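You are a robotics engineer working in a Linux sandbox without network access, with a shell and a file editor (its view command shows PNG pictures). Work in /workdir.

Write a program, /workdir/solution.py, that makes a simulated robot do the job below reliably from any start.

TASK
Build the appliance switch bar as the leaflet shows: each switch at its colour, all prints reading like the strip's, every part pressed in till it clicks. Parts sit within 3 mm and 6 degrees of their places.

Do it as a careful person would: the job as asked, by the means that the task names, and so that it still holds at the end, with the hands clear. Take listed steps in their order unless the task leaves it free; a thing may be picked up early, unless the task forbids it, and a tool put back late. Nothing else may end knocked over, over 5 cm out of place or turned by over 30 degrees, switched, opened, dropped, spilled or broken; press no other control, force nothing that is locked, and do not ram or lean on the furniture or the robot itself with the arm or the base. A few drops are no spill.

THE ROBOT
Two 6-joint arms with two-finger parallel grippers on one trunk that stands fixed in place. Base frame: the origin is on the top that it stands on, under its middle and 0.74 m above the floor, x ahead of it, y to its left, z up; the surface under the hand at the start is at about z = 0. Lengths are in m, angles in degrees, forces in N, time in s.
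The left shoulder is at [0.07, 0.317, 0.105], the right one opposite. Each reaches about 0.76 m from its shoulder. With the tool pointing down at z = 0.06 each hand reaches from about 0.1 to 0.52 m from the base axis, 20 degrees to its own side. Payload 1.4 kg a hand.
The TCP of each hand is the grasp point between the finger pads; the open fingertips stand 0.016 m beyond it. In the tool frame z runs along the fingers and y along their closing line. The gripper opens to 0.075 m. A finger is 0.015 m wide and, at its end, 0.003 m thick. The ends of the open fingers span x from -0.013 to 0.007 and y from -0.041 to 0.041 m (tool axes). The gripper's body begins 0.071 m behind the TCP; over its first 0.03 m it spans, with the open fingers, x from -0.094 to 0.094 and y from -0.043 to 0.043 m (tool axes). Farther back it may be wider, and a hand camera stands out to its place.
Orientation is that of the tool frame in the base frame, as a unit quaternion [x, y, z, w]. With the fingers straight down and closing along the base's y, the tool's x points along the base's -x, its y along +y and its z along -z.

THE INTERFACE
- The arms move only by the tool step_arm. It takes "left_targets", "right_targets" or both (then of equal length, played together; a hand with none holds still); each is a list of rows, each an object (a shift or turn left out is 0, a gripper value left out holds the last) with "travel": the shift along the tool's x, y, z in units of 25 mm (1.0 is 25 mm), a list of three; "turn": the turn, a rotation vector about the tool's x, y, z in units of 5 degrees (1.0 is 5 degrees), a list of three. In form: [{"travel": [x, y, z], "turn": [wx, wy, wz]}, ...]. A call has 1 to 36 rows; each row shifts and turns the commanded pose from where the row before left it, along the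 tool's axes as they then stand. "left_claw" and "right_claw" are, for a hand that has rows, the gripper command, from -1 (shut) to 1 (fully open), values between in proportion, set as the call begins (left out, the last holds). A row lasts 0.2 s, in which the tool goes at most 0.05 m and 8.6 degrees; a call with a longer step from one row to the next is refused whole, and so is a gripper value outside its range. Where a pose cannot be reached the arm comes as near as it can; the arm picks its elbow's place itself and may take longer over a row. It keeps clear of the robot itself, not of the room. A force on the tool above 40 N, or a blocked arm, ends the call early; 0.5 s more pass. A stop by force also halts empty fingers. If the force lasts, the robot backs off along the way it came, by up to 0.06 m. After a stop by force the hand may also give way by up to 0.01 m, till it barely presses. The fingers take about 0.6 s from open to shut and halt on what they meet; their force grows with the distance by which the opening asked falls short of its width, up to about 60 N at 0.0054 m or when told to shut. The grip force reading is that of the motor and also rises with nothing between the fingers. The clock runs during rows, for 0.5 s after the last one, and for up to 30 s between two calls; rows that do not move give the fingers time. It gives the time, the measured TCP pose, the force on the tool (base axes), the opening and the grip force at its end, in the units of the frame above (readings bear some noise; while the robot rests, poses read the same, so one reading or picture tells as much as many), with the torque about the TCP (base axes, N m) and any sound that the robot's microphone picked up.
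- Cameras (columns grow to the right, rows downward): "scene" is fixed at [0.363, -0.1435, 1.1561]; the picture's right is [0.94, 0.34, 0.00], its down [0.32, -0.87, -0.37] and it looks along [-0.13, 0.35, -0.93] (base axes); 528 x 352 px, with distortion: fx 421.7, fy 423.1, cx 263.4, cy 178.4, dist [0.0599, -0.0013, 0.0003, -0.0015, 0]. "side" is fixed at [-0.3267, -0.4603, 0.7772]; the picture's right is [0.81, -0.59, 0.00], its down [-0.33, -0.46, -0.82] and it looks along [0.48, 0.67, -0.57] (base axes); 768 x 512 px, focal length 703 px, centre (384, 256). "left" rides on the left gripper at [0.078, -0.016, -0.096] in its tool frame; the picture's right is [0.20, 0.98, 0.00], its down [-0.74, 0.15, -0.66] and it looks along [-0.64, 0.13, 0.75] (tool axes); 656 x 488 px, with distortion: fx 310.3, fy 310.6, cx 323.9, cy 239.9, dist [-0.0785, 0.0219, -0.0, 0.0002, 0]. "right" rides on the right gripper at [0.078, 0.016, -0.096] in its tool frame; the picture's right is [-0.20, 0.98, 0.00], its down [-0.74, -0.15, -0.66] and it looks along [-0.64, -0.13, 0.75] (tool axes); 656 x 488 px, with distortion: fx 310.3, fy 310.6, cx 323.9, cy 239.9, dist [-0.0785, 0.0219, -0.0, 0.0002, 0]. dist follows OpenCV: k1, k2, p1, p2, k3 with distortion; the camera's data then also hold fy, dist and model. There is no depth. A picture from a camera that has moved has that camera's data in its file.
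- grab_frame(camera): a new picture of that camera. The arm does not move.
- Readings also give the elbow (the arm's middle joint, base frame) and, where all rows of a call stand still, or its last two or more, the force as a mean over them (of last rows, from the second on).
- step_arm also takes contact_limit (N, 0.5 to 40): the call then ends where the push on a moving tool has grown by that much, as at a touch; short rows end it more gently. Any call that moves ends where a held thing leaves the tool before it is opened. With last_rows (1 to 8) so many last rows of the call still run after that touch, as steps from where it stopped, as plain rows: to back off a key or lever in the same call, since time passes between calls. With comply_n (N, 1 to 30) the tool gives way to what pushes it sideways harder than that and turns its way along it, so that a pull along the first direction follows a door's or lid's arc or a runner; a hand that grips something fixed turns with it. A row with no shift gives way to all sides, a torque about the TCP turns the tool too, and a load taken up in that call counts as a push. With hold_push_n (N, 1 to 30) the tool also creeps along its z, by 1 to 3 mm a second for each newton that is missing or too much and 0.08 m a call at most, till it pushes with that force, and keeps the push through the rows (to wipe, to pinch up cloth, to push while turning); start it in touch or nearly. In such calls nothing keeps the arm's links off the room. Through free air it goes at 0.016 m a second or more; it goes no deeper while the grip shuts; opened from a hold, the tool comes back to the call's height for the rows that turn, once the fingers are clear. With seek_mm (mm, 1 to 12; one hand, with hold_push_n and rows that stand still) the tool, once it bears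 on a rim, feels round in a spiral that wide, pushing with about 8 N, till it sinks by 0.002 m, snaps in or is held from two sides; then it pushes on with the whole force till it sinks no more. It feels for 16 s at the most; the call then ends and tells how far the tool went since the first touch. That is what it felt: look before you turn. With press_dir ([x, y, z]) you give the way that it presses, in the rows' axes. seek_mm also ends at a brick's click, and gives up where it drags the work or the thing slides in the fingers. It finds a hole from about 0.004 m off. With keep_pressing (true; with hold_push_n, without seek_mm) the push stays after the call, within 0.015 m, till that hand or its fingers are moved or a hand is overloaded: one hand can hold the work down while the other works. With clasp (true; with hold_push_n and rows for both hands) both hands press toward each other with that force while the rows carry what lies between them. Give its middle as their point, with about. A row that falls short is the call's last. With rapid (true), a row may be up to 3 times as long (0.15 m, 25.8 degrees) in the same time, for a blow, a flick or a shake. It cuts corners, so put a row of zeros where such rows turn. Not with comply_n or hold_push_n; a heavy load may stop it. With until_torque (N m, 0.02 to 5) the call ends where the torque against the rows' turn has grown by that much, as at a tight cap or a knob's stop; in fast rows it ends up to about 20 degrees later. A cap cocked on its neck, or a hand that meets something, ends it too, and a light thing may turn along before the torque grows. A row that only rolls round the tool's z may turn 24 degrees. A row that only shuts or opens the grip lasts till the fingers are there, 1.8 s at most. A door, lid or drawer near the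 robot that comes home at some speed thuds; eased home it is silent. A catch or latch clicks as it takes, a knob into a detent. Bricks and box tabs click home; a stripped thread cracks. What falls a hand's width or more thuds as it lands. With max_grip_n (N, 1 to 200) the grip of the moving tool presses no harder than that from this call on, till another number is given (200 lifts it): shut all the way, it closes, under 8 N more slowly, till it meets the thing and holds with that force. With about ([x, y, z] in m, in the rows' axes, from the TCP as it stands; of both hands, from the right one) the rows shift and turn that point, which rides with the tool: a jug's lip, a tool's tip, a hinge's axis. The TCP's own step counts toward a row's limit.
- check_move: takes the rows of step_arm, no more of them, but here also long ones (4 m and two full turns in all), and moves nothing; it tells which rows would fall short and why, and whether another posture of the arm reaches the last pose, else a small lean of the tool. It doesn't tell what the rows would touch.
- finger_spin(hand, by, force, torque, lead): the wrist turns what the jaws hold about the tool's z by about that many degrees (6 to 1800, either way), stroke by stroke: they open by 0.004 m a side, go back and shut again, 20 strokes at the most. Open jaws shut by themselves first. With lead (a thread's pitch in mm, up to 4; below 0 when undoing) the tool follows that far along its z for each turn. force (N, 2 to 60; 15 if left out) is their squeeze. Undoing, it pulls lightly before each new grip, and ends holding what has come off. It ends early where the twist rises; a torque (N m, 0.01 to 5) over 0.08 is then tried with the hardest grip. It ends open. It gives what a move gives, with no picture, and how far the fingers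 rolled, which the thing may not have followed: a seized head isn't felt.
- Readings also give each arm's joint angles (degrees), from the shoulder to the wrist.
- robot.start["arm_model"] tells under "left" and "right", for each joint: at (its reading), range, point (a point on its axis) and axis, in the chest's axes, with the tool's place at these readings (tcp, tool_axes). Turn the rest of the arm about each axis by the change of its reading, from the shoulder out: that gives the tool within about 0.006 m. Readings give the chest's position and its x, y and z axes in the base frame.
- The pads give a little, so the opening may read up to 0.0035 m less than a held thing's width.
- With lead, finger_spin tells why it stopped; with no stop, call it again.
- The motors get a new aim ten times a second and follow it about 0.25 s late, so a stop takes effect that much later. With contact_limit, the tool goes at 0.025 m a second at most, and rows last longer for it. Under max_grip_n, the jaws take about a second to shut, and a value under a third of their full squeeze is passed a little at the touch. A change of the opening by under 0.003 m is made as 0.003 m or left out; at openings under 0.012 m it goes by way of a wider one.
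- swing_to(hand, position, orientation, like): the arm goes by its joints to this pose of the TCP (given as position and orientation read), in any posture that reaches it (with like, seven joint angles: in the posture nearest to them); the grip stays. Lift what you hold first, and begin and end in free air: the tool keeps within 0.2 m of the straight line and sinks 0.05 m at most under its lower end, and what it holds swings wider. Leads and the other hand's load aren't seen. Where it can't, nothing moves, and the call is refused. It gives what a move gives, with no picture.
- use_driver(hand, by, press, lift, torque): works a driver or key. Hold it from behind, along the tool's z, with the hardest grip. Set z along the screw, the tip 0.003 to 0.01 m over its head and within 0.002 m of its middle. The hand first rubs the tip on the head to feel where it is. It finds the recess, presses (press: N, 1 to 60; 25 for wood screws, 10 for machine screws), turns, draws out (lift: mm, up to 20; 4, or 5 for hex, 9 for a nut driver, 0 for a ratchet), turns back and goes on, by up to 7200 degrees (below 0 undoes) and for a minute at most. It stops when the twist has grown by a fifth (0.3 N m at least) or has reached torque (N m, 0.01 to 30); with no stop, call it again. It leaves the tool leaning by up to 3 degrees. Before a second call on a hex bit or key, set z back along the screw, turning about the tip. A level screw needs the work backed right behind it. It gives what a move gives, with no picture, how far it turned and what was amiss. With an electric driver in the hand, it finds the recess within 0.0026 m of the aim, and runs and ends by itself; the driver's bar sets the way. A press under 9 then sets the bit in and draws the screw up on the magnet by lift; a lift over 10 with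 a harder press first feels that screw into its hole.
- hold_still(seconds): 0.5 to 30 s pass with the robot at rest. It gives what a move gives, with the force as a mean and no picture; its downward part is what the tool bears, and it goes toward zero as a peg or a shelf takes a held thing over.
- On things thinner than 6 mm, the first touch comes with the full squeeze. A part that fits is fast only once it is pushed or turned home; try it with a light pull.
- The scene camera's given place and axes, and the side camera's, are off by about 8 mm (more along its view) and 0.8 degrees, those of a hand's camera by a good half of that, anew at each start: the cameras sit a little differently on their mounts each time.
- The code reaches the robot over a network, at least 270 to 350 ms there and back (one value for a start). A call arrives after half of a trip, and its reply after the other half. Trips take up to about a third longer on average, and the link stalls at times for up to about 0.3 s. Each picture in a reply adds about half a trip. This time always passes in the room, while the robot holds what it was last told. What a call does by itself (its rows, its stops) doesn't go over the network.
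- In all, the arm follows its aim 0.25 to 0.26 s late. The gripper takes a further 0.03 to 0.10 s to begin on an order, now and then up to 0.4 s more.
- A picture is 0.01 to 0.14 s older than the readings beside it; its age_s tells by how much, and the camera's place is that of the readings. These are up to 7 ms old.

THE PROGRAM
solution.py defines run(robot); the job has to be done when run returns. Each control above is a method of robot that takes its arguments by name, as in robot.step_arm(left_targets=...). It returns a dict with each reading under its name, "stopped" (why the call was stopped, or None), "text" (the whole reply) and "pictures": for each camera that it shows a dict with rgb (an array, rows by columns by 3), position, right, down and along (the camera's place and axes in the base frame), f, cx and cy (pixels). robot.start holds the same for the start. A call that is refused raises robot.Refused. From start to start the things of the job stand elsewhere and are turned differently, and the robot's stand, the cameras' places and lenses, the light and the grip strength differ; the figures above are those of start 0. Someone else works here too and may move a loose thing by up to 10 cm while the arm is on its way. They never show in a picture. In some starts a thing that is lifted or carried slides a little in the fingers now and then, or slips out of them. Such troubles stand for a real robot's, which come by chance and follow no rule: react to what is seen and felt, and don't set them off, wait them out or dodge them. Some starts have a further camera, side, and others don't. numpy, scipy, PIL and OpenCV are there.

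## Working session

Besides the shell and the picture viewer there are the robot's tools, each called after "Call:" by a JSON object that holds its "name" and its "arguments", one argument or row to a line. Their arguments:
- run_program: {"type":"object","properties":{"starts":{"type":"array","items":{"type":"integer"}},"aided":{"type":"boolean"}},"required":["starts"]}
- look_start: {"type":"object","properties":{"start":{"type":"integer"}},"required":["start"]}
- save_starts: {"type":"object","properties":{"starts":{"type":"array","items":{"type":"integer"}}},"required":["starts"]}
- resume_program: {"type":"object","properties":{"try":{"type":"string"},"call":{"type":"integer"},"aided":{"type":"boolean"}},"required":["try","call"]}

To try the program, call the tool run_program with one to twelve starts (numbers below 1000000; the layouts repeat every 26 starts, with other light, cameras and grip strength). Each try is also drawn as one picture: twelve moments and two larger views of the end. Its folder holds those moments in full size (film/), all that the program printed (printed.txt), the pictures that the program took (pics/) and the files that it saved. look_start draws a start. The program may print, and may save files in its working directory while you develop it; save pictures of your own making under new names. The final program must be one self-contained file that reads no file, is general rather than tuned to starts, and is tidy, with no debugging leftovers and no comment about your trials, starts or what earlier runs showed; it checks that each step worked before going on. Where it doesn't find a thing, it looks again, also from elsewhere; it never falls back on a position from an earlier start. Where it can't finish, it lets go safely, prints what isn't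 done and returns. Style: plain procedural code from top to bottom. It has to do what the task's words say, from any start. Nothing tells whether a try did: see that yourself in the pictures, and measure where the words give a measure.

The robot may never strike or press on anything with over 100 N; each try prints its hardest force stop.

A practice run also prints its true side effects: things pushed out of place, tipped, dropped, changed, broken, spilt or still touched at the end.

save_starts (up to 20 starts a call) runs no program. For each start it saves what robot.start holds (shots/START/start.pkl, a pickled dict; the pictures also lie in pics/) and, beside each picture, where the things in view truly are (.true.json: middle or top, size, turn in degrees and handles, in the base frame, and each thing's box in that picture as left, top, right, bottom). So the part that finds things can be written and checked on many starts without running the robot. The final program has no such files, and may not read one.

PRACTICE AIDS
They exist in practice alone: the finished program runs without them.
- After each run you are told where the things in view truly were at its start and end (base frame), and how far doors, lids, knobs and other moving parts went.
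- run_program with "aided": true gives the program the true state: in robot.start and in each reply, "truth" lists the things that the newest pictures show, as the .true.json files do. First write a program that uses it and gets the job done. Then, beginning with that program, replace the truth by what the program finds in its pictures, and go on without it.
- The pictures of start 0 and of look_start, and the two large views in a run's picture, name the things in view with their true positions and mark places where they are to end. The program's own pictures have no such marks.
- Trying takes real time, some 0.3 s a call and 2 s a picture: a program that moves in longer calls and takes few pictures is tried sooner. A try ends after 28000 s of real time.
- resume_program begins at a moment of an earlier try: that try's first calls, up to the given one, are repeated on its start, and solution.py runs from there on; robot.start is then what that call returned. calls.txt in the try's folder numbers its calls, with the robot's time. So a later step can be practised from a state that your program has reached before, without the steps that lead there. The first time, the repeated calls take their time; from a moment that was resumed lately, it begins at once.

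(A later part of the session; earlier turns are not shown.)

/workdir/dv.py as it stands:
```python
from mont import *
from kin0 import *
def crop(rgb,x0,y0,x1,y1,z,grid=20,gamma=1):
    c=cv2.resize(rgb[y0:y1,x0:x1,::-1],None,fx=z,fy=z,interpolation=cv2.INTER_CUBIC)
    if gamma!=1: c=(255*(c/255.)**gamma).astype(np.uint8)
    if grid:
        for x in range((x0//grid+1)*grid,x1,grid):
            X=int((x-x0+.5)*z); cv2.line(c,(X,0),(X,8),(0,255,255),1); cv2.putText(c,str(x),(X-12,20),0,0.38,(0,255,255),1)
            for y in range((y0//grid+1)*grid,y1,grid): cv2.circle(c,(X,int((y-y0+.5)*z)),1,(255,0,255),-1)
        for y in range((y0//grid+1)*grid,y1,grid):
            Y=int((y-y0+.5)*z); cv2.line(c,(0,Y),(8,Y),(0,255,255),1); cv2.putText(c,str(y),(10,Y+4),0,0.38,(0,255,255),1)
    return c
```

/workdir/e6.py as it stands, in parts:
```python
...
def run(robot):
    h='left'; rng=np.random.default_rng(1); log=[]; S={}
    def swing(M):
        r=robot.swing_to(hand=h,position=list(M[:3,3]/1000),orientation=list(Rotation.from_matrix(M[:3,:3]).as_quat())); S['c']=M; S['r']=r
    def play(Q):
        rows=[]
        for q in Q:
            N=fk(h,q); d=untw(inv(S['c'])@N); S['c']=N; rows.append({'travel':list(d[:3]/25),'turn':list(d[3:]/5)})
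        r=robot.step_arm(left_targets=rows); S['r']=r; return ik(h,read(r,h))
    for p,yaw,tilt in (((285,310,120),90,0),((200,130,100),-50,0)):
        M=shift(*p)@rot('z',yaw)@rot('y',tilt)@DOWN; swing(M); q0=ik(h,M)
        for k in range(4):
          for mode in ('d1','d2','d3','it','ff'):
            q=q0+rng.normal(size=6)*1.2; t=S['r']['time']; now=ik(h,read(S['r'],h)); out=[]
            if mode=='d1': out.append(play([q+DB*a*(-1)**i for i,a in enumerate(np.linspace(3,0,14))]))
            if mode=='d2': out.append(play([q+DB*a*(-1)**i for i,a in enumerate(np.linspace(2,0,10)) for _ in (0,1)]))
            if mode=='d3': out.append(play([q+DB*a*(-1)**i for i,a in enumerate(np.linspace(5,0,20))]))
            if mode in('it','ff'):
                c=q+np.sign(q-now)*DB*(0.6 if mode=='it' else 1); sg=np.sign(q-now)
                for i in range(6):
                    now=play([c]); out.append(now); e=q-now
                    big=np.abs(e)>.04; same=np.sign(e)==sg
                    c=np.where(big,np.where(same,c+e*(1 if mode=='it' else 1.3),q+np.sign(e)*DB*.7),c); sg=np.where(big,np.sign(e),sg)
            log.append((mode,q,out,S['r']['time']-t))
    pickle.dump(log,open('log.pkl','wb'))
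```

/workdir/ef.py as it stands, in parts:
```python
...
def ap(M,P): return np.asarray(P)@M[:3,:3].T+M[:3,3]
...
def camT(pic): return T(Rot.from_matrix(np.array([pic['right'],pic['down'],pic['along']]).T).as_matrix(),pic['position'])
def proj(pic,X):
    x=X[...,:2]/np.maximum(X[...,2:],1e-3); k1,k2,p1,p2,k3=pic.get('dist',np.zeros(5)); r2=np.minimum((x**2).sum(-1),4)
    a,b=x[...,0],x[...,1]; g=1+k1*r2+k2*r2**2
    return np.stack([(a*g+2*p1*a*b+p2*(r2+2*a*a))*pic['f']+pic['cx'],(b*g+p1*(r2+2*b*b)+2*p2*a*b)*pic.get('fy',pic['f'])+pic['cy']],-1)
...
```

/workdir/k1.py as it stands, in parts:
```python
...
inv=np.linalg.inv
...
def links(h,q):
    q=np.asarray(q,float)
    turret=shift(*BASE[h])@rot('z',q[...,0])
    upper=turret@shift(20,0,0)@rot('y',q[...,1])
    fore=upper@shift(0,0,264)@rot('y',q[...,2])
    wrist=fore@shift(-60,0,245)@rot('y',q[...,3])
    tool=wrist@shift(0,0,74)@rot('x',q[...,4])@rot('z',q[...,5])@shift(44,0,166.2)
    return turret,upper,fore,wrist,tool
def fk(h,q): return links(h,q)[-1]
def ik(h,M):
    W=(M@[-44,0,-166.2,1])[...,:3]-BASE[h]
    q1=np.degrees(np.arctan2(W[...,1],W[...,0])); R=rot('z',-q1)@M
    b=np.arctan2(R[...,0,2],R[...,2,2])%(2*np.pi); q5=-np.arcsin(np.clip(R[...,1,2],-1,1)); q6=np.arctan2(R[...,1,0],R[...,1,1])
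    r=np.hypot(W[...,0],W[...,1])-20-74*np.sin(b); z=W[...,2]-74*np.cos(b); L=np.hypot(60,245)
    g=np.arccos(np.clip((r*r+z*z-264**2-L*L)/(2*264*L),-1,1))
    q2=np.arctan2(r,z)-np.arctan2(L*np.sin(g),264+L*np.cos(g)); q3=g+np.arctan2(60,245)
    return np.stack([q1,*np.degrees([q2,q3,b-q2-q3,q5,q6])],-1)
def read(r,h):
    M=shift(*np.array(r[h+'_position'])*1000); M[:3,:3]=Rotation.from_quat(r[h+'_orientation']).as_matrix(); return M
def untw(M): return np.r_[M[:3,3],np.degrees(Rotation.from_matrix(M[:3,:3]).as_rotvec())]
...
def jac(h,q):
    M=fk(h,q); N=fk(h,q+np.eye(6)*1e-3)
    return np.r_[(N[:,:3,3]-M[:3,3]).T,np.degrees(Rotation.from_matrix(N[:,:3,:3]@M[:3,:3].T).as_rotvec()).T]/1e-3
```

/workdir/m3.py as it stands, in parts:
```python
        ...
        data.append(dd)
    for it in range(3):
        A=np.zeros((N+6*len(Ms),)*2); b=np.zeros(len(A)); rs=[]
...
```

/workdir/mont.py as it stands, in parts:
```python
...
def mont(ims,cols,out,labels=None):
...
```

Call:
{"name": "run_program", "arguments": {
  "starts": [1,3]
}}

```text
start 1: the program crashed; ended at 2 s after 2 calls; force stops 0; side effects: none; picture: runs/008_start1/film.png
truly, at the start (base frame, m): cable grommet middle [0.262, 0.1, 0.008], turned -168.0 degrees; cable grommet middle [0.325, 0.075, 0.008], turned -125.0 degrees; grid frame middle [0.42, 0.465, 0.017], turned -90.0 degrees; red oven switch module middle [0.29, -0.001, 0.012], turned 60.0 degrees; blue fridge switch module middle [0.143, 0.67, 0.012], turned -72.0 degrees; green washer switch module middle [0.252, 0.576, 0.012], turned -7.0 degrees; yellow hood switch module middle [0.449, 0.665, 0.012], turned -102.0 degrees; fuse module middle [0.163, 0.379, 0.012], turned 7.0 degrees; fuse module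 middle [0.208, 0.509, 0.012], turned 174.0 degrees; fuse module middle [0.106, 0.042, 0.012], turned 71.0 degrees; fuse module middle [0.263, 0.642, 0.012], turned -89.0 degrees; clip-on face plate middle [0.42, 0.155, 0.017], turned -90.0 degrees; red tap valve middle [0.415, -0.25, 0.035], turned -90.0 degrees; cross handle middle [0.33, -0.265, 0.007], turned -100.0 degrees; blue tap valve middle [0.415, -0.18, 0.035], turned -90.0 degrees; spout bush middle [0.33, -0.175, 0.011], turned -90.0 degrees
truly, at the end (base frame, m): cable grommet middle [0.262, 0.1, 0.008], turned -168.0 degrees; cable grommet middle [0.325, 0.075, 0.008], turned -125.0 degrees; grid frame middle [0.42, 0.465, 0.017], turned -90.0 degrees; red oven switch module middle [0.29, -0.001, 0.012], turned 60.0 degrees; blue fridge switch module middle [0.143, 0.67, 0.012], turned -72.0 degrees; green washer switch module middle [0.252, 0.576, 0.012], turned -7.0 degrees; yellow hood switch module middle [0.449, 0.665, 0.012], turned -102.0 degrees; fuse module middle [0.163, 0.379, 0.012], turned 7.0 degrees; fuse module middle [0.208, 0.509, 0.012], turned 174.0 degrees; fuse module middle [0.106, 0.042, 0.012], turned 71.0 degrees; fuse module middle [0.263, 0.642, 0.012], turned -89.0 degrees; clip-on face plate middle [0.42, 0.155, 0.017], turned -90.0 degrees; red tap valve middle [0.415, -0.25, 0.035], turned -90.0 degrees; cross handle middle [0.33, -0.265, 0.007], turned -100.0 degrees; blue tap valve middle [0.415, -0.18, 0.035], turned -90.0 degrees; spout bush middle [0.33, -0.175, 0.011], turned -90.0 degrees
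Traceback (most recent call last):
  File "solution.py", line 52, in run
    if mode=='d1': out.append(play([q+DB*a*(-1)**i for i,a in enumerate(np.linspace(3,0,14))]))
                              ~~~~^^^^^^^^^^^^^^^^^^^^^^^^^^^^^^^^^^^^^^^^^^^^^^^^^^^^^^^^^^^^
  File "solution.py", line 46, in play
    r=robot.step_arm(left_targets=rows); S['r']=r; return ik(h,read(r,h))
Refused: row 2 steps farther than a row can; nothing moved

start 3: the program crashed; ended at 2 s after 2 calls; force stops 0; side effects: none; picture: runs/008_start3/film.png
truly, at the start (base frame, m): cable grommet middle [0.18, 0.111, 0.008], turned 8.0 degrees; cable grommet middle [0.254, -0.013, 0.008], turned 10.0 degrees; grid frame middle [0.42, 0.465, 0.017], turned -90.0 degrees; red oven switch module middle [0.291, 0.13, 0.012], turned 80.0 degrees; blue fridge switch module middle [0.051, 0.562, 0.012], turned 119.0 degrees; green washer switch module middle [0.2, 0.336, 0.012], turned -13.0 degrees; yellow hood switch module middle [0.33, 0.751, 0.012], turned -166.0 degrees; fuse module middle [0.175, 0.661, 0.012], turned 168.0 degrees; fuse module middle [0.169, 0.569, 0.012], turned 130.0 degrees; fuse module middle [0.341, 0.033, 0.012], turned -93.0 degrees; fuse module middle [0.342, 0.622, 0.012], turned -158.0 degrees; clip-on face plate middle [0.42, 0.155, 0.017], turned -90.0 degrees; red tap valve middle [0.415, -0.25, 0.035], turned -90.0 degrees; cross handle middle [0.33, -0.265, 0.007], turned -100.0 degrees; blue tap valve middle [0.415, -0.18, 0.035], turned -90.0 degrees; spout bush middle [0.33, -0.175, 0.011], turned -90.0 degrees
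truly, at the end (base frame, m): cable grommet middle [0.18, 0.111, 0.008], turned 8.0 degrees; cable grommet middle [0.254, -0.013, 0.008], turned 10.0 degrees; grid frame middle [0.42, 0.465, 0.017], turned -90.0 degrees; red oven switch module middle [0.291, 0.13, 0.012], turned 80.0 degrees; blue fridge switch module middle [0.051, 0.562, 0.012], turned 119.0 degrees; green washer switch module middle [0.2, 0.336, 0.012], turned -13.0 degrees; yellow hood switch module middle [0.33, 0.751, 0.012], turned -166.0 degrees; fuse module middle [0.175, 0.661, 0.012], turned 168.0 degrees; fuse module middle [0.169, 0.569, 0.012], turned 130.0 degrees; fuse module middle [0.341, 0.033, 0.012], turned -93.0 degrees; fuse module middle [0.342, 0.622, 0.012], turned -158.0 degrees; clip-on face plate middle [0.42, 0.155, 0.017], turned -90.0 degrees; red tap valve middle [0.415, -0.25, 0.035], turned -90.0 degrees; cross handle middle [0.33, -0.265, 0.007], turned -100.0 degrees; blue tap valve middle [0.415, -0.18, 0.035], turned -90.0 degrees; spout bush middle [0.33, -0.175, 0.011], turned -90.0 degrees
Traceback (most recent call last):
  File "solution.py", line 52, in run
    if mode=='d1': out.append(play([q+DB*a*(-1)**i for i,a in enumerate(np.linspace(3,0,14))]))
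                              ~~~~^^^^^^^^^^^^^^^^^^^^^^^^^^^^^^^^^^^^^^^^^^^^^^^^^^^^^^^^^^^^
  File "solution.py", line 46, in play
    r=robot.step_arm(left_targets=rows); S['r']=r; return ik(h,read(r,h))
Refused: row 2 steps farther than a row can; nothing moved
```

```bash
cd /workdir; cat > a3.py <<'E'
from k1 import *
import glob
np.set_printoptions(suppress=True,linewidth=200,precision=2)
L=sum([pickle.load(open(f,'rb')) for f in sorted(glob.glob('runs/008_*/log.pkl'))],[])
for mode in ('d1','d2','d3','it','ff'):
    l=[x for x in L if x[0]==mode]
    for i in range(len(l[0][2])):
        e=np.array([x[2][i]-x[1] for x in l]); p=np.array([(fk('left',x[2][i])-fk('left',x[1]))[:3,3] for x in l])
        print(mode,i,'rms q',np.sqrt((e**2).mean(0)),'mean',e.mean(0),'rms p',np.sqrt((p**2).mean(0)),'t',l[0][3])
for x in [x for x in L if x[0]=='it'][:3]: print(np.array(x[2])-x[1])
E
python3 a3.py
```

```text
Traceback (most recent call last):
  File "/workdir/a3.py", line 7, in <module>
    for i in range(len(l[0][2])):
                       ~^^^
IndexError: list index out of range
```

```bash
cd /workdir; sed -i 's/q+DB\*a/q+DB*[1,1,-1,1,1,1]*a/g' e6.py; cat k1.py e6.py > solution.py
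```

```text
(no output)
```

Call:
{"name": "run_program", "arguments": {
  "starts": [1]
}}

```text
start 1: the program crashed; ended at 171 s after 96 calls; force stops 0; side effects: none; picture: runs/009_start1/film.png
truly, at the start (base frame, m): cable grommet middle [0.262, 0.1, 0.008], turned -168.0 degrees; cable grommet middle [0.325, 0.075, 0.008], turned -125.0 degrees; grid frame middle [0.42, 0.465, 0.017], turned -90.0 degrees; red oven switch module middle [0.29, -0.001, 0.012], turned 60.0 degrees; blue fridge switch module middle [0.143, 0.67, 0.012], turned -72.0 degrees; green washer switch module middle [0.252, 0.576, 0.012], turned -7.0 degrees; yellow hood switch module middle [0.449, 0.665, 0.012], turned -102.0 degrees; fuse module middle [0.163, 0.379, 0.012], turned 7.0 degrees; fuse module middle [0.208, 0.509, 0.012], turned 174.0 degrees; fuse module middle [0.106, 0.042, 0.012], turned 71.0 degrees; fuse module middle [0.263, 0.642, 0.012], turned -89.0 degrees; clip-on face plate middle [0.42, 0.155, 0.017], turned -90.0 degrees; red tap valve middle [0.415, -0.25, 0.035], turned -90.0 degrees; cross handle middle [0.33, -0.265, 0.007], turned -100.0 degrees; blue tap valve middle [0.415, -0.18, 0.035], turned -90.0 degrees; spout bush middle [0.33, -0.175, 0.011], turned -90.0 degrees
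truly, at the end (base frame, m): cable grommet middle [0.262, 0.1, 0.008], turned -168.0 degrees; cable grommet middle [0.325, 0.075, 0.008], turned -125.0 degrees; grid frame middle [0.42, 0.465, 0.017], turned -90.0 degrees; red oven switch module middle [0.29, -0.001, 0.012], turned 60.0 degrees; blue fridge switch module middle [0.143, 0.67, 0.012], turned -72.0 degrees; green washer switch module middle [0.252, 0.576, 0.012], turned -7.0 degrees; yellow hood switch module middle [0.449, 0.665, 0.012], turned -102.0 degrees; fuse module middle [0.163, 0.379, 0.012], turned 7.0 degrees; fuse module middle [0.208, 0.509, 0.012], turned 174.0 degrees; fuse module middle [0.106, 0.042, 0.012], turned 71.0 degrees; fuse module middle [0.263, 0.642, 0.012], turned -89.0 degrees; clip-on face plate middle [0.42, 0.155, 0.017], turned -90.0 degrees; red tap valve middle [0.415, -0.25, 0.035], turned -90.0 degrees; cross handle middle [0.33, -0.265, 0.007], turned -100.0 degrees; blue tap valve middle [0.415, -0.18, 0.035], turned -90.0 degrees; spout bush middle [0.33, -0.175, 0.011], turned -90.0 degrees
Traceback (most recent call last):
  File "solution.py", line 58, in run
    now=play([c]); out.append(now); e=q-now
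  File "solution.py", line 46, in play
    r=robot.step_arm(left_targets=rows); S['r']=r; return ik(h,read(r,h))
Refused: row 1 steps farther than a row can; nothing moved
```

```bash
cd /workdir; sed -i 's/008_/009_/' a3.py; python3 a3.py
```

```text
Traceback (most recent call last):
  File "/workdir/a3.py", line 7, in <module>
    for i in range(len(l[0][2])):
                       ~^^^
IndexError: list index out of range
```

```bash
cd /workdir; python3 - <<'E'
s=open('e6.py').read()
s=s.replace("""            N=fk(h,q); d=untw(inv(S['c'])@N); S['c']=N; rows.append({'travel':list(d[:3]/25),'turn':list(d[3:]/5)})
""","""            q0=ik(h,S['c']); d=untw(inv(S['c'])@fk(h,q)); n=int(max(np.linalg.norm(d[:3])/45,np.linalg.norm(d[3:])/8))+1
            for k in range(n):
                N=fk(h,q0+(q-q0)*(k+1)/n); d=untw(inv(S['c'])@N); S['c']=N; rows.append({'travel':list(d[:3]/25),'turn':list(d[3:]/5)})
""").replace("range(4):","range(3):")
open('e6.py','w').write(s)
E
cat k1.py e6.py > solution.py
```

```text
(no output)
```

Call:
{"name": "run_program", "arguments": {
  "starts": [1,3]
}}

```text
start 1: the program ran to its end; ended at 158 s after 92 calls; force stops 0; side effects: none; picture: runs/010_start1/film.png
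truly, at the start (base frame, m): cable grommet middle [0.262, 0.1, 0.008], turned -168.0 degrees; cable grommet middle [0.325, 0.075, 0.008], turned -125.0 degrees; grid frame middle [0.42, 0.465, 0.017], turned -90.0 degrees; red oven switch module middle [0.29, -0.001, 0.012], turned 60.0 degrees; blue fridge switch module middle [0.143, 0.67, 0.012], turned -72.0 degrees; green washer switch module middle [0.252, 0.576, 0.012], turned -7.0 degrees; yellow hood switch module middle [0.449, 0.665, 0.012], turned -102.0 degrees; fuse module middle [0.163, 0.379, 0.012], turned 7.0 degrees; fuse module middle [0.208, 0.509, 0.012], turned 174.0 degrees; fuse module middle [0.106, 0.042, 0.012], turned 71.0 degrees; fuse module middle [0.263, 0.642, 0.012], turned -89.0 degrees; clip-on face plate middle [0.42, 0.155, 0.017], turned -90.0 degrees; red tap valve middle [0.415, -0.25, 0.035], turned -90.0 degrees; cross handle middle [0.33, -0.265, 0.007], turned -100.0 degrees; blue tap valve middle [0.415, -0.18, 0.035], turned -90.0 degrees; spout bush middle [0.33, -0.175, 0.011], turned -90.0 degrees
truly, at the end (base frame, m): cable grommet middle [0.262, 0.1, 0.008], turned -168.0 degrees; cable grommet middle [0.325, 0.075, 0.008], turned -125.0 degrees; grid frame middle [0.42, 0.465, 0.017], turned -90.0 degrees; red oven switch module middle [0.29, -0.001, 0.012], turned 60.0 degrees; blue fridge switch module middle [0.143, 0.67, 0.012], turned -72.0 degrees; green washer switch module middle [0.252, 0.576, 0.012], turned -7.0 degrees; yellow hood switch module middle [0.449, 0.665, 0.012], turned -102.0 degrees; fuse module middle [0.163, 0.379, 0.012], turned 7.0 degrees; fuse module middle [0.208, 0.509, 0.012], turned 174.0 degrees; fuse module middle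 [0.106, 0.042, 0.012], turned 71.0 degrees; fuse module middle [0.263, 0.642, 0.012], turned -89.0 degrees; clip-on face plate middle [0.42, 0.155, 0.017], turned -90.0 degrees; red tap valve middle [0.415, -0.25, 0.035], turned -90.0 degrees; cross handle middle [0.33, -0.265, 0.007], turned -100.0 degrees; blue tap valve middle [0.415, -0.18, 0.035], turned -90.0 degrees; spout bush middle [0.33, -0.175, 0.011], turned -90.0 degrees

start 3: the program ran to its end; ended at 165 s after 92 calls; force stops 0; side effects: none; picture: runs/010_start3/film.png
truly, at the start (base frame, m): cable grommet middle [0.18, 0.111, 0.008], turned 8.0 degrees; cable grommet middle [0.254, -0.013, 0.008], turned 10.0 degrees; grid frame middle [0.42, 0.465, 0.017], turned -90.0 degrees; red oven switch module middle [0.291, 0.13, 0.012], turned 80.0 degrees; blue fridge switch module middle [0.051, 0.562, 0.012], turned 119.0 degrees; green washer switch module middle [0.2, 0.336, 0.012], turned -13.0 degrees; yellow hood switch module middle [0.33, 0.751, 0.012], turned -166.0 degrees; fuse module middle [0.175, 0.661, 0.012], turned 168.0 degrees; fuse module middle [0.169, 0.569, 0.012], turned 130.0 degrees; fuse module middle [0.341, 0.033, 0.012], turned -93.0 degrees; fuse module middle [0.342, 0.622, 0.012], turned -158.0 degrees; clip-on face plate middle [0.42, 0.155, 0.017], turned -90.0 degrees; red tap valve middle [0.415, -0.25, 0.035], turned -90.0 degrees; cross handle middle [0.33, -0.265, 0.007], turned -100.0 degrees; blue tap valve middle [0.415, -0.18, 0.035], turned -90.0 degrees; spout bush middle [0.33, -0.175, 0.011], turned -90.0 degrees
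truly, at the end (base frame, m): cable grommet middle [0.18, 0.111, 0.008], turned 8.0 degrees; cable grommet middle [0.254, -0.013, 0.008], turned 10.0 degrees; grid frame middle [0.42, 0.465, 0.017], turned -90.0 degrees; red oven switch module middle [0.291, 0.13, 0.012], turned 80.0 degrees; blue fridge switch module middle [0.051, 0.562, 0.012], turned 119.0 degrees; green washer switch module middle [0.2, 0.336, 0.012], turned -13.0 degrees; yellow hood switch module middle [0.33, 0.751, 0.012], turned -166.0 degrees; fuse module middle [0.175, 0.661, 0.012], turned 168.0 degrees; fuse module middle [0.169, 0.569, 0.012], turned 130.0 degrees; fuse module middle [0.341, 0.033, 0.012], turned -93.0 degrees; fuse module middle [0.342, 0.622, 0.012], turned -158.0 degrees; clip-on face plate middle [0.42, 0.155, 0.017], turned -90.0 degrees; red tap valve middle [0.415, -0.25, 0.035], turned -90.0 degrees; cross handle middle [0.33, -0.265, 0.007], turned -100.0 degrees; blue tap valve middle [0.415, -0.18, 0.035], turned -90.0 degrees; spout bush middle [0.33, -0.175, 0.011], turned -90.0 degrees
```

```bash
cd /workdir; sed -i 's/009_/010_/' a3.py; python3 a3.py
```

```text
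d1 0 rms q [0.16 0.14 0.22 0.14 0.1  0.14] mean [-0.05  0.01  0.16  0.    0.01 -0.02] rms p [1.06 0.8  0.72] t 3.6
d2 0 rms q [0.23 0.13 0.19 0.11 0.1  0.19] mean [-0.09 -0.01  0.11 -0.01 -0.02 -0.09] rms p [1.14 0.55 0.58] t 4.800000000000001
d3 0 rms q [0.13 0.13 0.21 0.12 0.09 0.15] mean [-0.08 -0.01  0.18 -0.01 -0.02 -0.13] rms p [0.97 0.45 0.72] t 4.799999999999999
it 0 rms q [0.27 0.11 0.32 0.19 0.28 0.3 ] mean [-0.18  0.07  0.09  0.09 -0.12 -0.17] rms p [1.47 1.04 1.41] t 6.299999999999999
it 1 rms q [0.15 0.14 0.11 0.14 0.15 0.17] mean [ 0.02 -0.01  0.02 -0.07  0.   -0.03] rms p [0.34 0.62 0.37] t 6.299999999999999
it 2 rms q [0.17 0.23 0.14 0.21 0.14 0.28] mean [-0.01 -0.13  0.06 -0.03  0.05  0.13] rms p [0.75 0.59 0.72] t 6.299999999999999
it 3 rms q [0.11 0.14 0.13 0.09 0.14 0.07] mean [-0.07 -0.05  0.05  0.01 -0.    0.01] rms p [0.7  0.49 0.58] t 6.299999999999999
it 4 rms q [0.13 0.12 0.14 0.1  0.12 0.15] mean [-0.03  0.07  0.04  0.02 -0.01 -0.09] rms p [0.54 0.42 0.64] t 6.299999999999999
it 5 rms q [0.14 0.15 0.13 0.12 0.12 0.11] mean [ 0.    0.02  0.02  0.04  0.04 -0.02] rms p [0.47 0.53 0.53] t 6.299999999999999
ff 0 rms q [0.2  0.22 0.15 0.15 0.13 0.23] mean [-0.03 -0.01  0.06  0.05  0.06 -0.1 ] rms p [1.14 0.59 0.9 ] t 6.400000000000002
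ff 1 rms q [0.18 0.18 0.18 0.24 0.19 0.19] mean [-0.12 -0.12  0.04 -0.06 -0.05 -0.06] rms p [1.03 0.76 0.84] t 6.400000000000002
ff 2 rms q [0.13 0.14 0.1  0.19 0.1  0.17] mean [-0.04  0.03  0.02  0.01 -0.07 -0.08] rms p [0.58 0.61 0.77] t 6.400000000000002
ff 3 rms q [0.08 0.16 0.19 0.11 0.08 0.15] mean [-0.02  0.06  0.06 -0.01  0.03 -0.05] rms p [0.64 0.42 0.69] t 6.400000000000002
ff 4 rms q [0.17 0.21 0.16 0.11 0.13 0.12] mean [-0.05 -0.05  0.01  0.01  0.02 -0.02] rms p [0.65 0.75 1.13] t 6.400000000000002
ff 5 rms q [0.15 0.1  0.13 0.09 0.13 0.12] mean [-0.06 -0.    0.02 -0.02 -0.04 -0.02] rms p [0.45 0.53 0.54] t 6.400000000000002
[[-0.19  0.05 -0.15  0.05 -0.22 -0.24]
 [-0.13 -0.06  0.07 -0.12 -0.12 -0.02]
 [ 0.15  0.06 -0.03 -0.02  0.35  0.27]
 [-0.15 -0.   -0.06 -0.    0.03  0.12]
 [ 0.03 -0.06 -0.03  0.08 -0.06 -0.18]
 [ 0.19  0.02  0.1  -0.08  0.09 -0.02]]
[[-0.07 -0.06 -0.14 -0.08 -0.09  0.11]
 [ 0.1   0.19  0.01 -0.03  0.05 -0.04]
 [-0.04  0.1  -0.01  0.04 -0.11 -0.02]
 [ 0.1   0.05  0.03 -0.13  0.19 -0.04]
 [-0.16  0.02  0.02 -0.01 -0.16 -0.14]
 [ 0.04 -0.1   0.21  0.    0.15 -0.1 ]]
[[-0.24 -0.   -0.07 -0.    0.    0.08]
 [ 0.21 -0.03  0.05 -0.09  0.    0.05]
 [ 0.11 -0.03  0.   -0.04  0.   -0.06]
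 [-0.04 -0.06  0.   -0.01  0.   -0.04]
 [-0.15  0.1   0.02  0.03 -0.13 -0.16]
 [ 0.11  0.09 -0.09  0.16  0.28  0.18]]
```

```bash
cd /workdir; export OMP_NUM_THREADS=1; cat > a4.py <<'E'
import pickle,numpy as np
from k1 import *
from scipy.optimize import minimize
np.set_printoptions(suppress=True,linewidth=200,precision=2)
out=pickle.load(open('cal.pkl','rb')); D=[]
for s in (1,2,20,24):
    X=[];Y=[];Q=[]
    for q,qq,qt,Tr,Tt in out[s]:
        w=np.degrees(Rotation.from_matrix(Tt[:3,:3]@Tr[:3,:3].T).as_rotvec()); dp=(Tt[:3,3]-Tr[:3,3])*1000
        if abs(dp).max()>15: continue
        M=Tr.copy(); M[:3,3]*=1000; X.append(M); Q.append(ik('left',M)); Y.append(np.r_[dp,w])
    D.append((np.array(X),np.array(Q),np.array(Y))); print(s,len(X),np.mean(Y,0),np.std(Y,0))
for q,M,y in zip(*[D[0][k] for k in (1,0,2)]): print(q.round(0),M[:3,3].round(0),y)
def feats(X,Q,kind):
    if kind=='q': return [Q[:,j:j+1] for j in range(6)]
    return [X[:,:3,3],X[:,:3,2]*57,X[:,:3,1]*57]
for kind in ('q','x'):
  for dims in ((0,1,2),(3,4,5)):
    def nll(p,loo=False):
        e=np.exp(p); tot=0; res=[]
        for X,Q,Y in D:
            F=np.concatenate([f/l for f,l in zip(feats(X,Q,kind),e[3:])],1); d=((F[:,None]-F[None])**2).sum(2)
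            K=e[0]**2+e[1]**2*np.exp(-d/2)+e[2]**2*np.eye(len(F)); Ki=np.linalg.inv(K); y=Y[:,dims]
            tot+=.5*(y*(Ki@y)).sum()+1.5*np.linalg.slogdet(K)[1]; res.append((Ki@y)/np.diag(Ki)[:,None])
        return np.concatenate(res).std(0) if loo else tot+((p[3:]-5)**2).sum()/20
    r=minimize(nll,np.log([3,2,.3]+[100]*(6 if kind=='q' else 3)),method='L-BFGS-B'); print(kind,dims,round(r.fun,1),np.exp(r.x),'loo',nll(r.x,True))
E
python3 a4.py
```

```text
1 14 [ 2.95 -0.84 -0.03 -0.88  2.01  0.32] [2.12 3.36 2.06 1.11 0.58 0.24]
2 20 [ 0.89 -0.28 -0.8   0.91 -0.16 -2.07] [2.39 1.68 1.58 0.41 0.45 0.21]
20 20 [ 2.27 -1.98  0.66 -0.34  1.61 -1.63] [1.83 2.25 1.07 0.88 0.79 0.22]
24 8 [3.42 6.56 1.53 1.62 3.39 2.49] [2.49 2.57 3.78 0.87 1.2  0.34]
[-14.  14.  99.  81.   4. -14.] [282. 221. 100.] [ 3.77  2.16  1.57 -0.08  2.2   0.43]
[-18.  -7. 116.  62.  -3. -18.] [281. 220. 100.] [ 0.2   3.61 -2.84  0.13  2.77  0.02]
[ -2.  -9. 121.  68.  10. -87.] [283. 220. 100.] [ 0.5   0.96 -2.22 -0.27  2.37  0.16]
[-34.   2. 111.  73.  -7.  50.] [279. 221.  99.] [ 2.12  4.17 -1.57  0.52  2.43  0.31]
[ 12.  -0. 124.  69.  32. -68.] [280. 221.  99.] [ 4.06 -1.51 -0.49 -1.03  2.03  0.52]
[-42.  18. 103.  85. -22.  37.] [278. 221.  99.] [4.58 4.65 0.69 1.26 2.28 0.92]
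[  2.  13. 102.  82.  -1.   2.] [277. 310.  97.] [ 3.44 -1.35  1.55 -1.05  2.17  0.31]
[  2. -10. 118.  62.   0.   2.] [281. 310. 100.] [ 0.36 -2.38 -2.17 -0.92  2.49 -0.12]
[ 20.  -5. 118.  71.   9. -64.] [278. 310.  98.] [ 1.88 -4.04  0.1  -1.42  1.74  0.12]
[-15.  -6. 118.  71.  -9.  69.] [281. 310. 100.] [ 0.33  0.35 -3.09 -0.35  2.65  0.42]
[ 31.   9. 115.  78.  27. -48.] [278. 310.  98.] [ 5.82 -3.99  2.92 -2.05  1.29  0.35]
[ 45.  22.  99.  87.  21. -34.] [278. 399.  99.] [ 7.48 -4.92  3.8  -2.46  0.71  0.4 ]
[22. 35. 71. 74. -0. 23.] [409. 460.  72.] [ 3.2  -4.59  0.44 -2.09  1.74  0.17]
[ 37.  43.  59.  84.   7. -47.] [409. 499.  72.] [ 3.56 -4.82  0.94 -2.52  1.2   0.46]
q (0, 1, 2) 139.1 [  0.7    4.46   0.23  61.94  45.74 170.32  55.43  70.35 169.39] loo [0.8  0.73 0.69]
q (3, 4, 5) -112.7 [   0.02    2.03    0.14   88.93 1897.39 2092.71   83.67   93.71  792.06] loo [0.24 0.24 0.17]
x (0, 1, 2) 169.0 [  0.     3.86   0.29 197.59  34.29 175.5 ] loo [0.97 0.95 1.1 ]
x (3, 4, 5) -95.6 [  0.     1.93   0.14 402.72  79.28 764.31] loo [0.21 0.26 0.16]
```

```bash
cd /workdir; export OMP_NUM_THREADS=1; cat > a5.py <<'E'
import pickle,numpy as np
from k1 import *
from scipy.optimize import minimize
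np.set_printoptions(suppress=True,linewidth=200,precision=2)
out=pickle.load(open('cal.pkl','rb')); D=[]
def skew(v): return np.cross(np.eye(3),v)
def basis(q):
    M=fk('left',q); J=jac('left',q); R=M[:3,:3]; p=M[:3,3]-[285,310,0]; L=links('left',q); k=np.pi/180
    base=np.eye(6); base[:3,3:]=-skew(p)*k
    tool=np.zeros((6,6)); tool[:3,:3]=tool[3:,3:]=R
    lk=np.zeros((6,3))
    for i in range(3): lk[:3,i]=L[i+1][:3,2]
    com=(M@[-30,0,-90,1])[:3]; g=np.zeros((6,4))
    for i in range(3): g[:,i]=J[:,i+1]*np.cross(com-L[i+1][:3,3],[0,0,-1])@L[1][:3,1]/300 if 0 else J[:,i+1]*(np.cross(com-L[i+1][:3,3],[0,0,-1])@L[1][:3,1])/300
    g[:,3]=J[:,4]*(np.cross(com-(L[3]@[0,0,74,1])[:3],[0,0,-1])@L[3][:3,0])/300
    return [J,base[:,:3],base[:,3:],tool[:,:3],tool[:,3:],lk,g,J*q/100]
names='joint baset baser toolt toolr link grav gain'.split()
for s in (1,2,20,24):
    Y=[];Q=[];F=[]
    for q,qq,qt,Tr,Tt in out[s]:
        w=np.degrees(Rotation.from_matrix(Tt[:3,:3]@Tr[:3,:3].T).as_rotvec()); dp=(Tt[:3,3]-Tr[:3,3])*1000
        if abs(dp).max()>15: continue
        M=Tr.copy(); M[:3,3]*=1000; Q.append(ik('left',M)); Y.append(np.r_[dp,w]); F.append(basis(Q[-1]))
    D.append((np.array(Q),np.ravel(Y),[np.concatenate([f[i] for f in F]) for i in range(8)],[f[0] for f in F]))
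def nll(p,loo=False):
    e=np.exp(p); tot=0; res=[]
    for Q,y,F,J in D:
        n=len(Q); d=np.exp(-((Q[:,None]-Q[None])**2).sum(2)/2/e[12]**2)
        K=sum(a*a*f@f.T for a,f in zip(e,F))+np.kron(d,np.diag([e[8]**2]*3+[e[9]**2]*3))+np.diag(np.tile([e[10]**2]*3+[e[11]**2]*3,n))
        for i in range(n): K[6*i:6*i+6,6*i:6*i+6]+=e[13]**2*np.outer(J[i][:,0],J[i][:,0])
        Ki=np.linalg.inv(K); a=Ki@y; tot+=.5*y@a+.5*np.linalg.slogdet(K)[1]
        if loo:
            res+=[np.linalg.solve(Ki[6*i:6*i+6,6*i:6*i+6],a[6*i:6*i+6]) for i in range(n)]
            print([(nm,(s*s*f.T@a).round(1).tolist()) for nm,s,f in zip(names,e,F) if s>.1])
    return np.std(res,0) if loo else tot
r=minimize(nll,np.log([1,3,1,2,1,1,1,.5,1,.3,.3,.14,80,.1]),method='L-BFGS-B'); print(round(r.fun,1),dict(zip(names+'rp rr np nr len j1'.split(),np.exp(r.x).round(2).tolist())),'loo',nll(r.x,True))
E
python3 a5.py
```

```text
[('joint', [0.4, -0.0, 0.8, 2.6, 1.0, 0.3]), ('baset', [14.4, -0.2, -2.3]), ('baser', [0.1, -0.7, 0.1]), ('toolt', [-1.2, 0.1, 0.2]), ('link', [1.2, -0.1, -1.0]), ('grav', [0.1, -0.2, 1.4, 2.7])]
[('joint', [-0.2, 0.5, 0.2, 0.5, -1.2, 1.8]), ('baset', [3.4, -2.8, -0.6]), ('baser', [-0.1, -1.1, 0.0]), ('toolt', [-1.6, -0.1, 0.1]), ('link', [1.9, 0.0, -0.5]), ('grav', [0.1, -0.3, 1.9, 1.5])]
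[('joint', [0.2, 0.3, 0.1, 2.4, 0.3, 2.0]), ('baset', [9.8, -1.7, -3.8]), ('baser', [0.2, -0.5, 0.1]), ('toolt', [-1.6, -0.0, -0.1]), ('link', [0.6, -0.6, -2.4]), ('grav', [0.1, -0.5, 1.4, 1.2])]
[('joint', [-0.2, -1.0, 0.8, 4.5, -0.9, -3.0]), ('baset', [19.1, -0.5, -4.4]), ('baser', [-0.8, 0.0, 0.0]), ('toolt', [-1.1, 0.6, -0.3]), ('link', [0.2, 2.1, -1.9]), ('grav', [0.8, -0.3, 0.3, 2.1])]
-161.3 {'joint': 1.56, 'baset': 7.97, 'baser': 0.57, 'toolt': 0.88, 'toolr': 0.06, 'link': 1.62, 'grav': 1.29, 'gain': 0.06, 'rp': 0.01, 'rr': 0.1, 'np': 0.36, 'nr': 0.13, 'len': 89.17, 'j1': 0.0} loo [0.59 0.33 0.39 0.17 0.16 0.13]
```

```bash
cd /workdir; export OMP_NUM_THREADS=1; cat > m11.py <<'E'
from ef import *
st,log=pickle.load(open('runs/006_start2/log.pkl','rb'))
print([(k,l[0],l[1]['left_position']) for k,l in enumerate(log) if l[0]=='box2'])
ims=[crop(log[k][2]['pictures']['left']['rgb'],0,0,656,400,1.45,grid=0) for k in (25,26,27,23)]
st,log=pickle.load(open('runs/006_start20/log.pkl','rb'))
for k in (53,54):
    pic=log[k][2]['pictures']['left']; u=proj(pic,ap(inv(camT(pic)),np.array(log[k][3]['centre']))).astype(int); ims.append(crop(pic['rgb'],u[0]-45,u[1]-25,u[0]+50,u[1]+50,7,grid=0,gamma=.5))
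mont(ims,2,'v/a.png')
E
python3 m11.py
```

```text
[(23, 'box2', [0.4087, 0.4589, 0.0716]), (24, 'box2', [0.4093, 0.4998, 0.0718]), (25, 'box2', [0.4272, 0.287, 0.084]), (26, 'box2', [0.4366, 0.2807, 0.1087]), (27, 'box2', [0.427, 0.3032, 0.1172]), (28, 'box2', [0.4176, 0.2679, 0.1371]), (29, 'box2', [0.3168, 0.1965, 0.1526]), (30, 'box2', [0.2017, 0.4991, 0.0798]), (31, 'box2', [0.3479, 0.5992, 0.082])]
```

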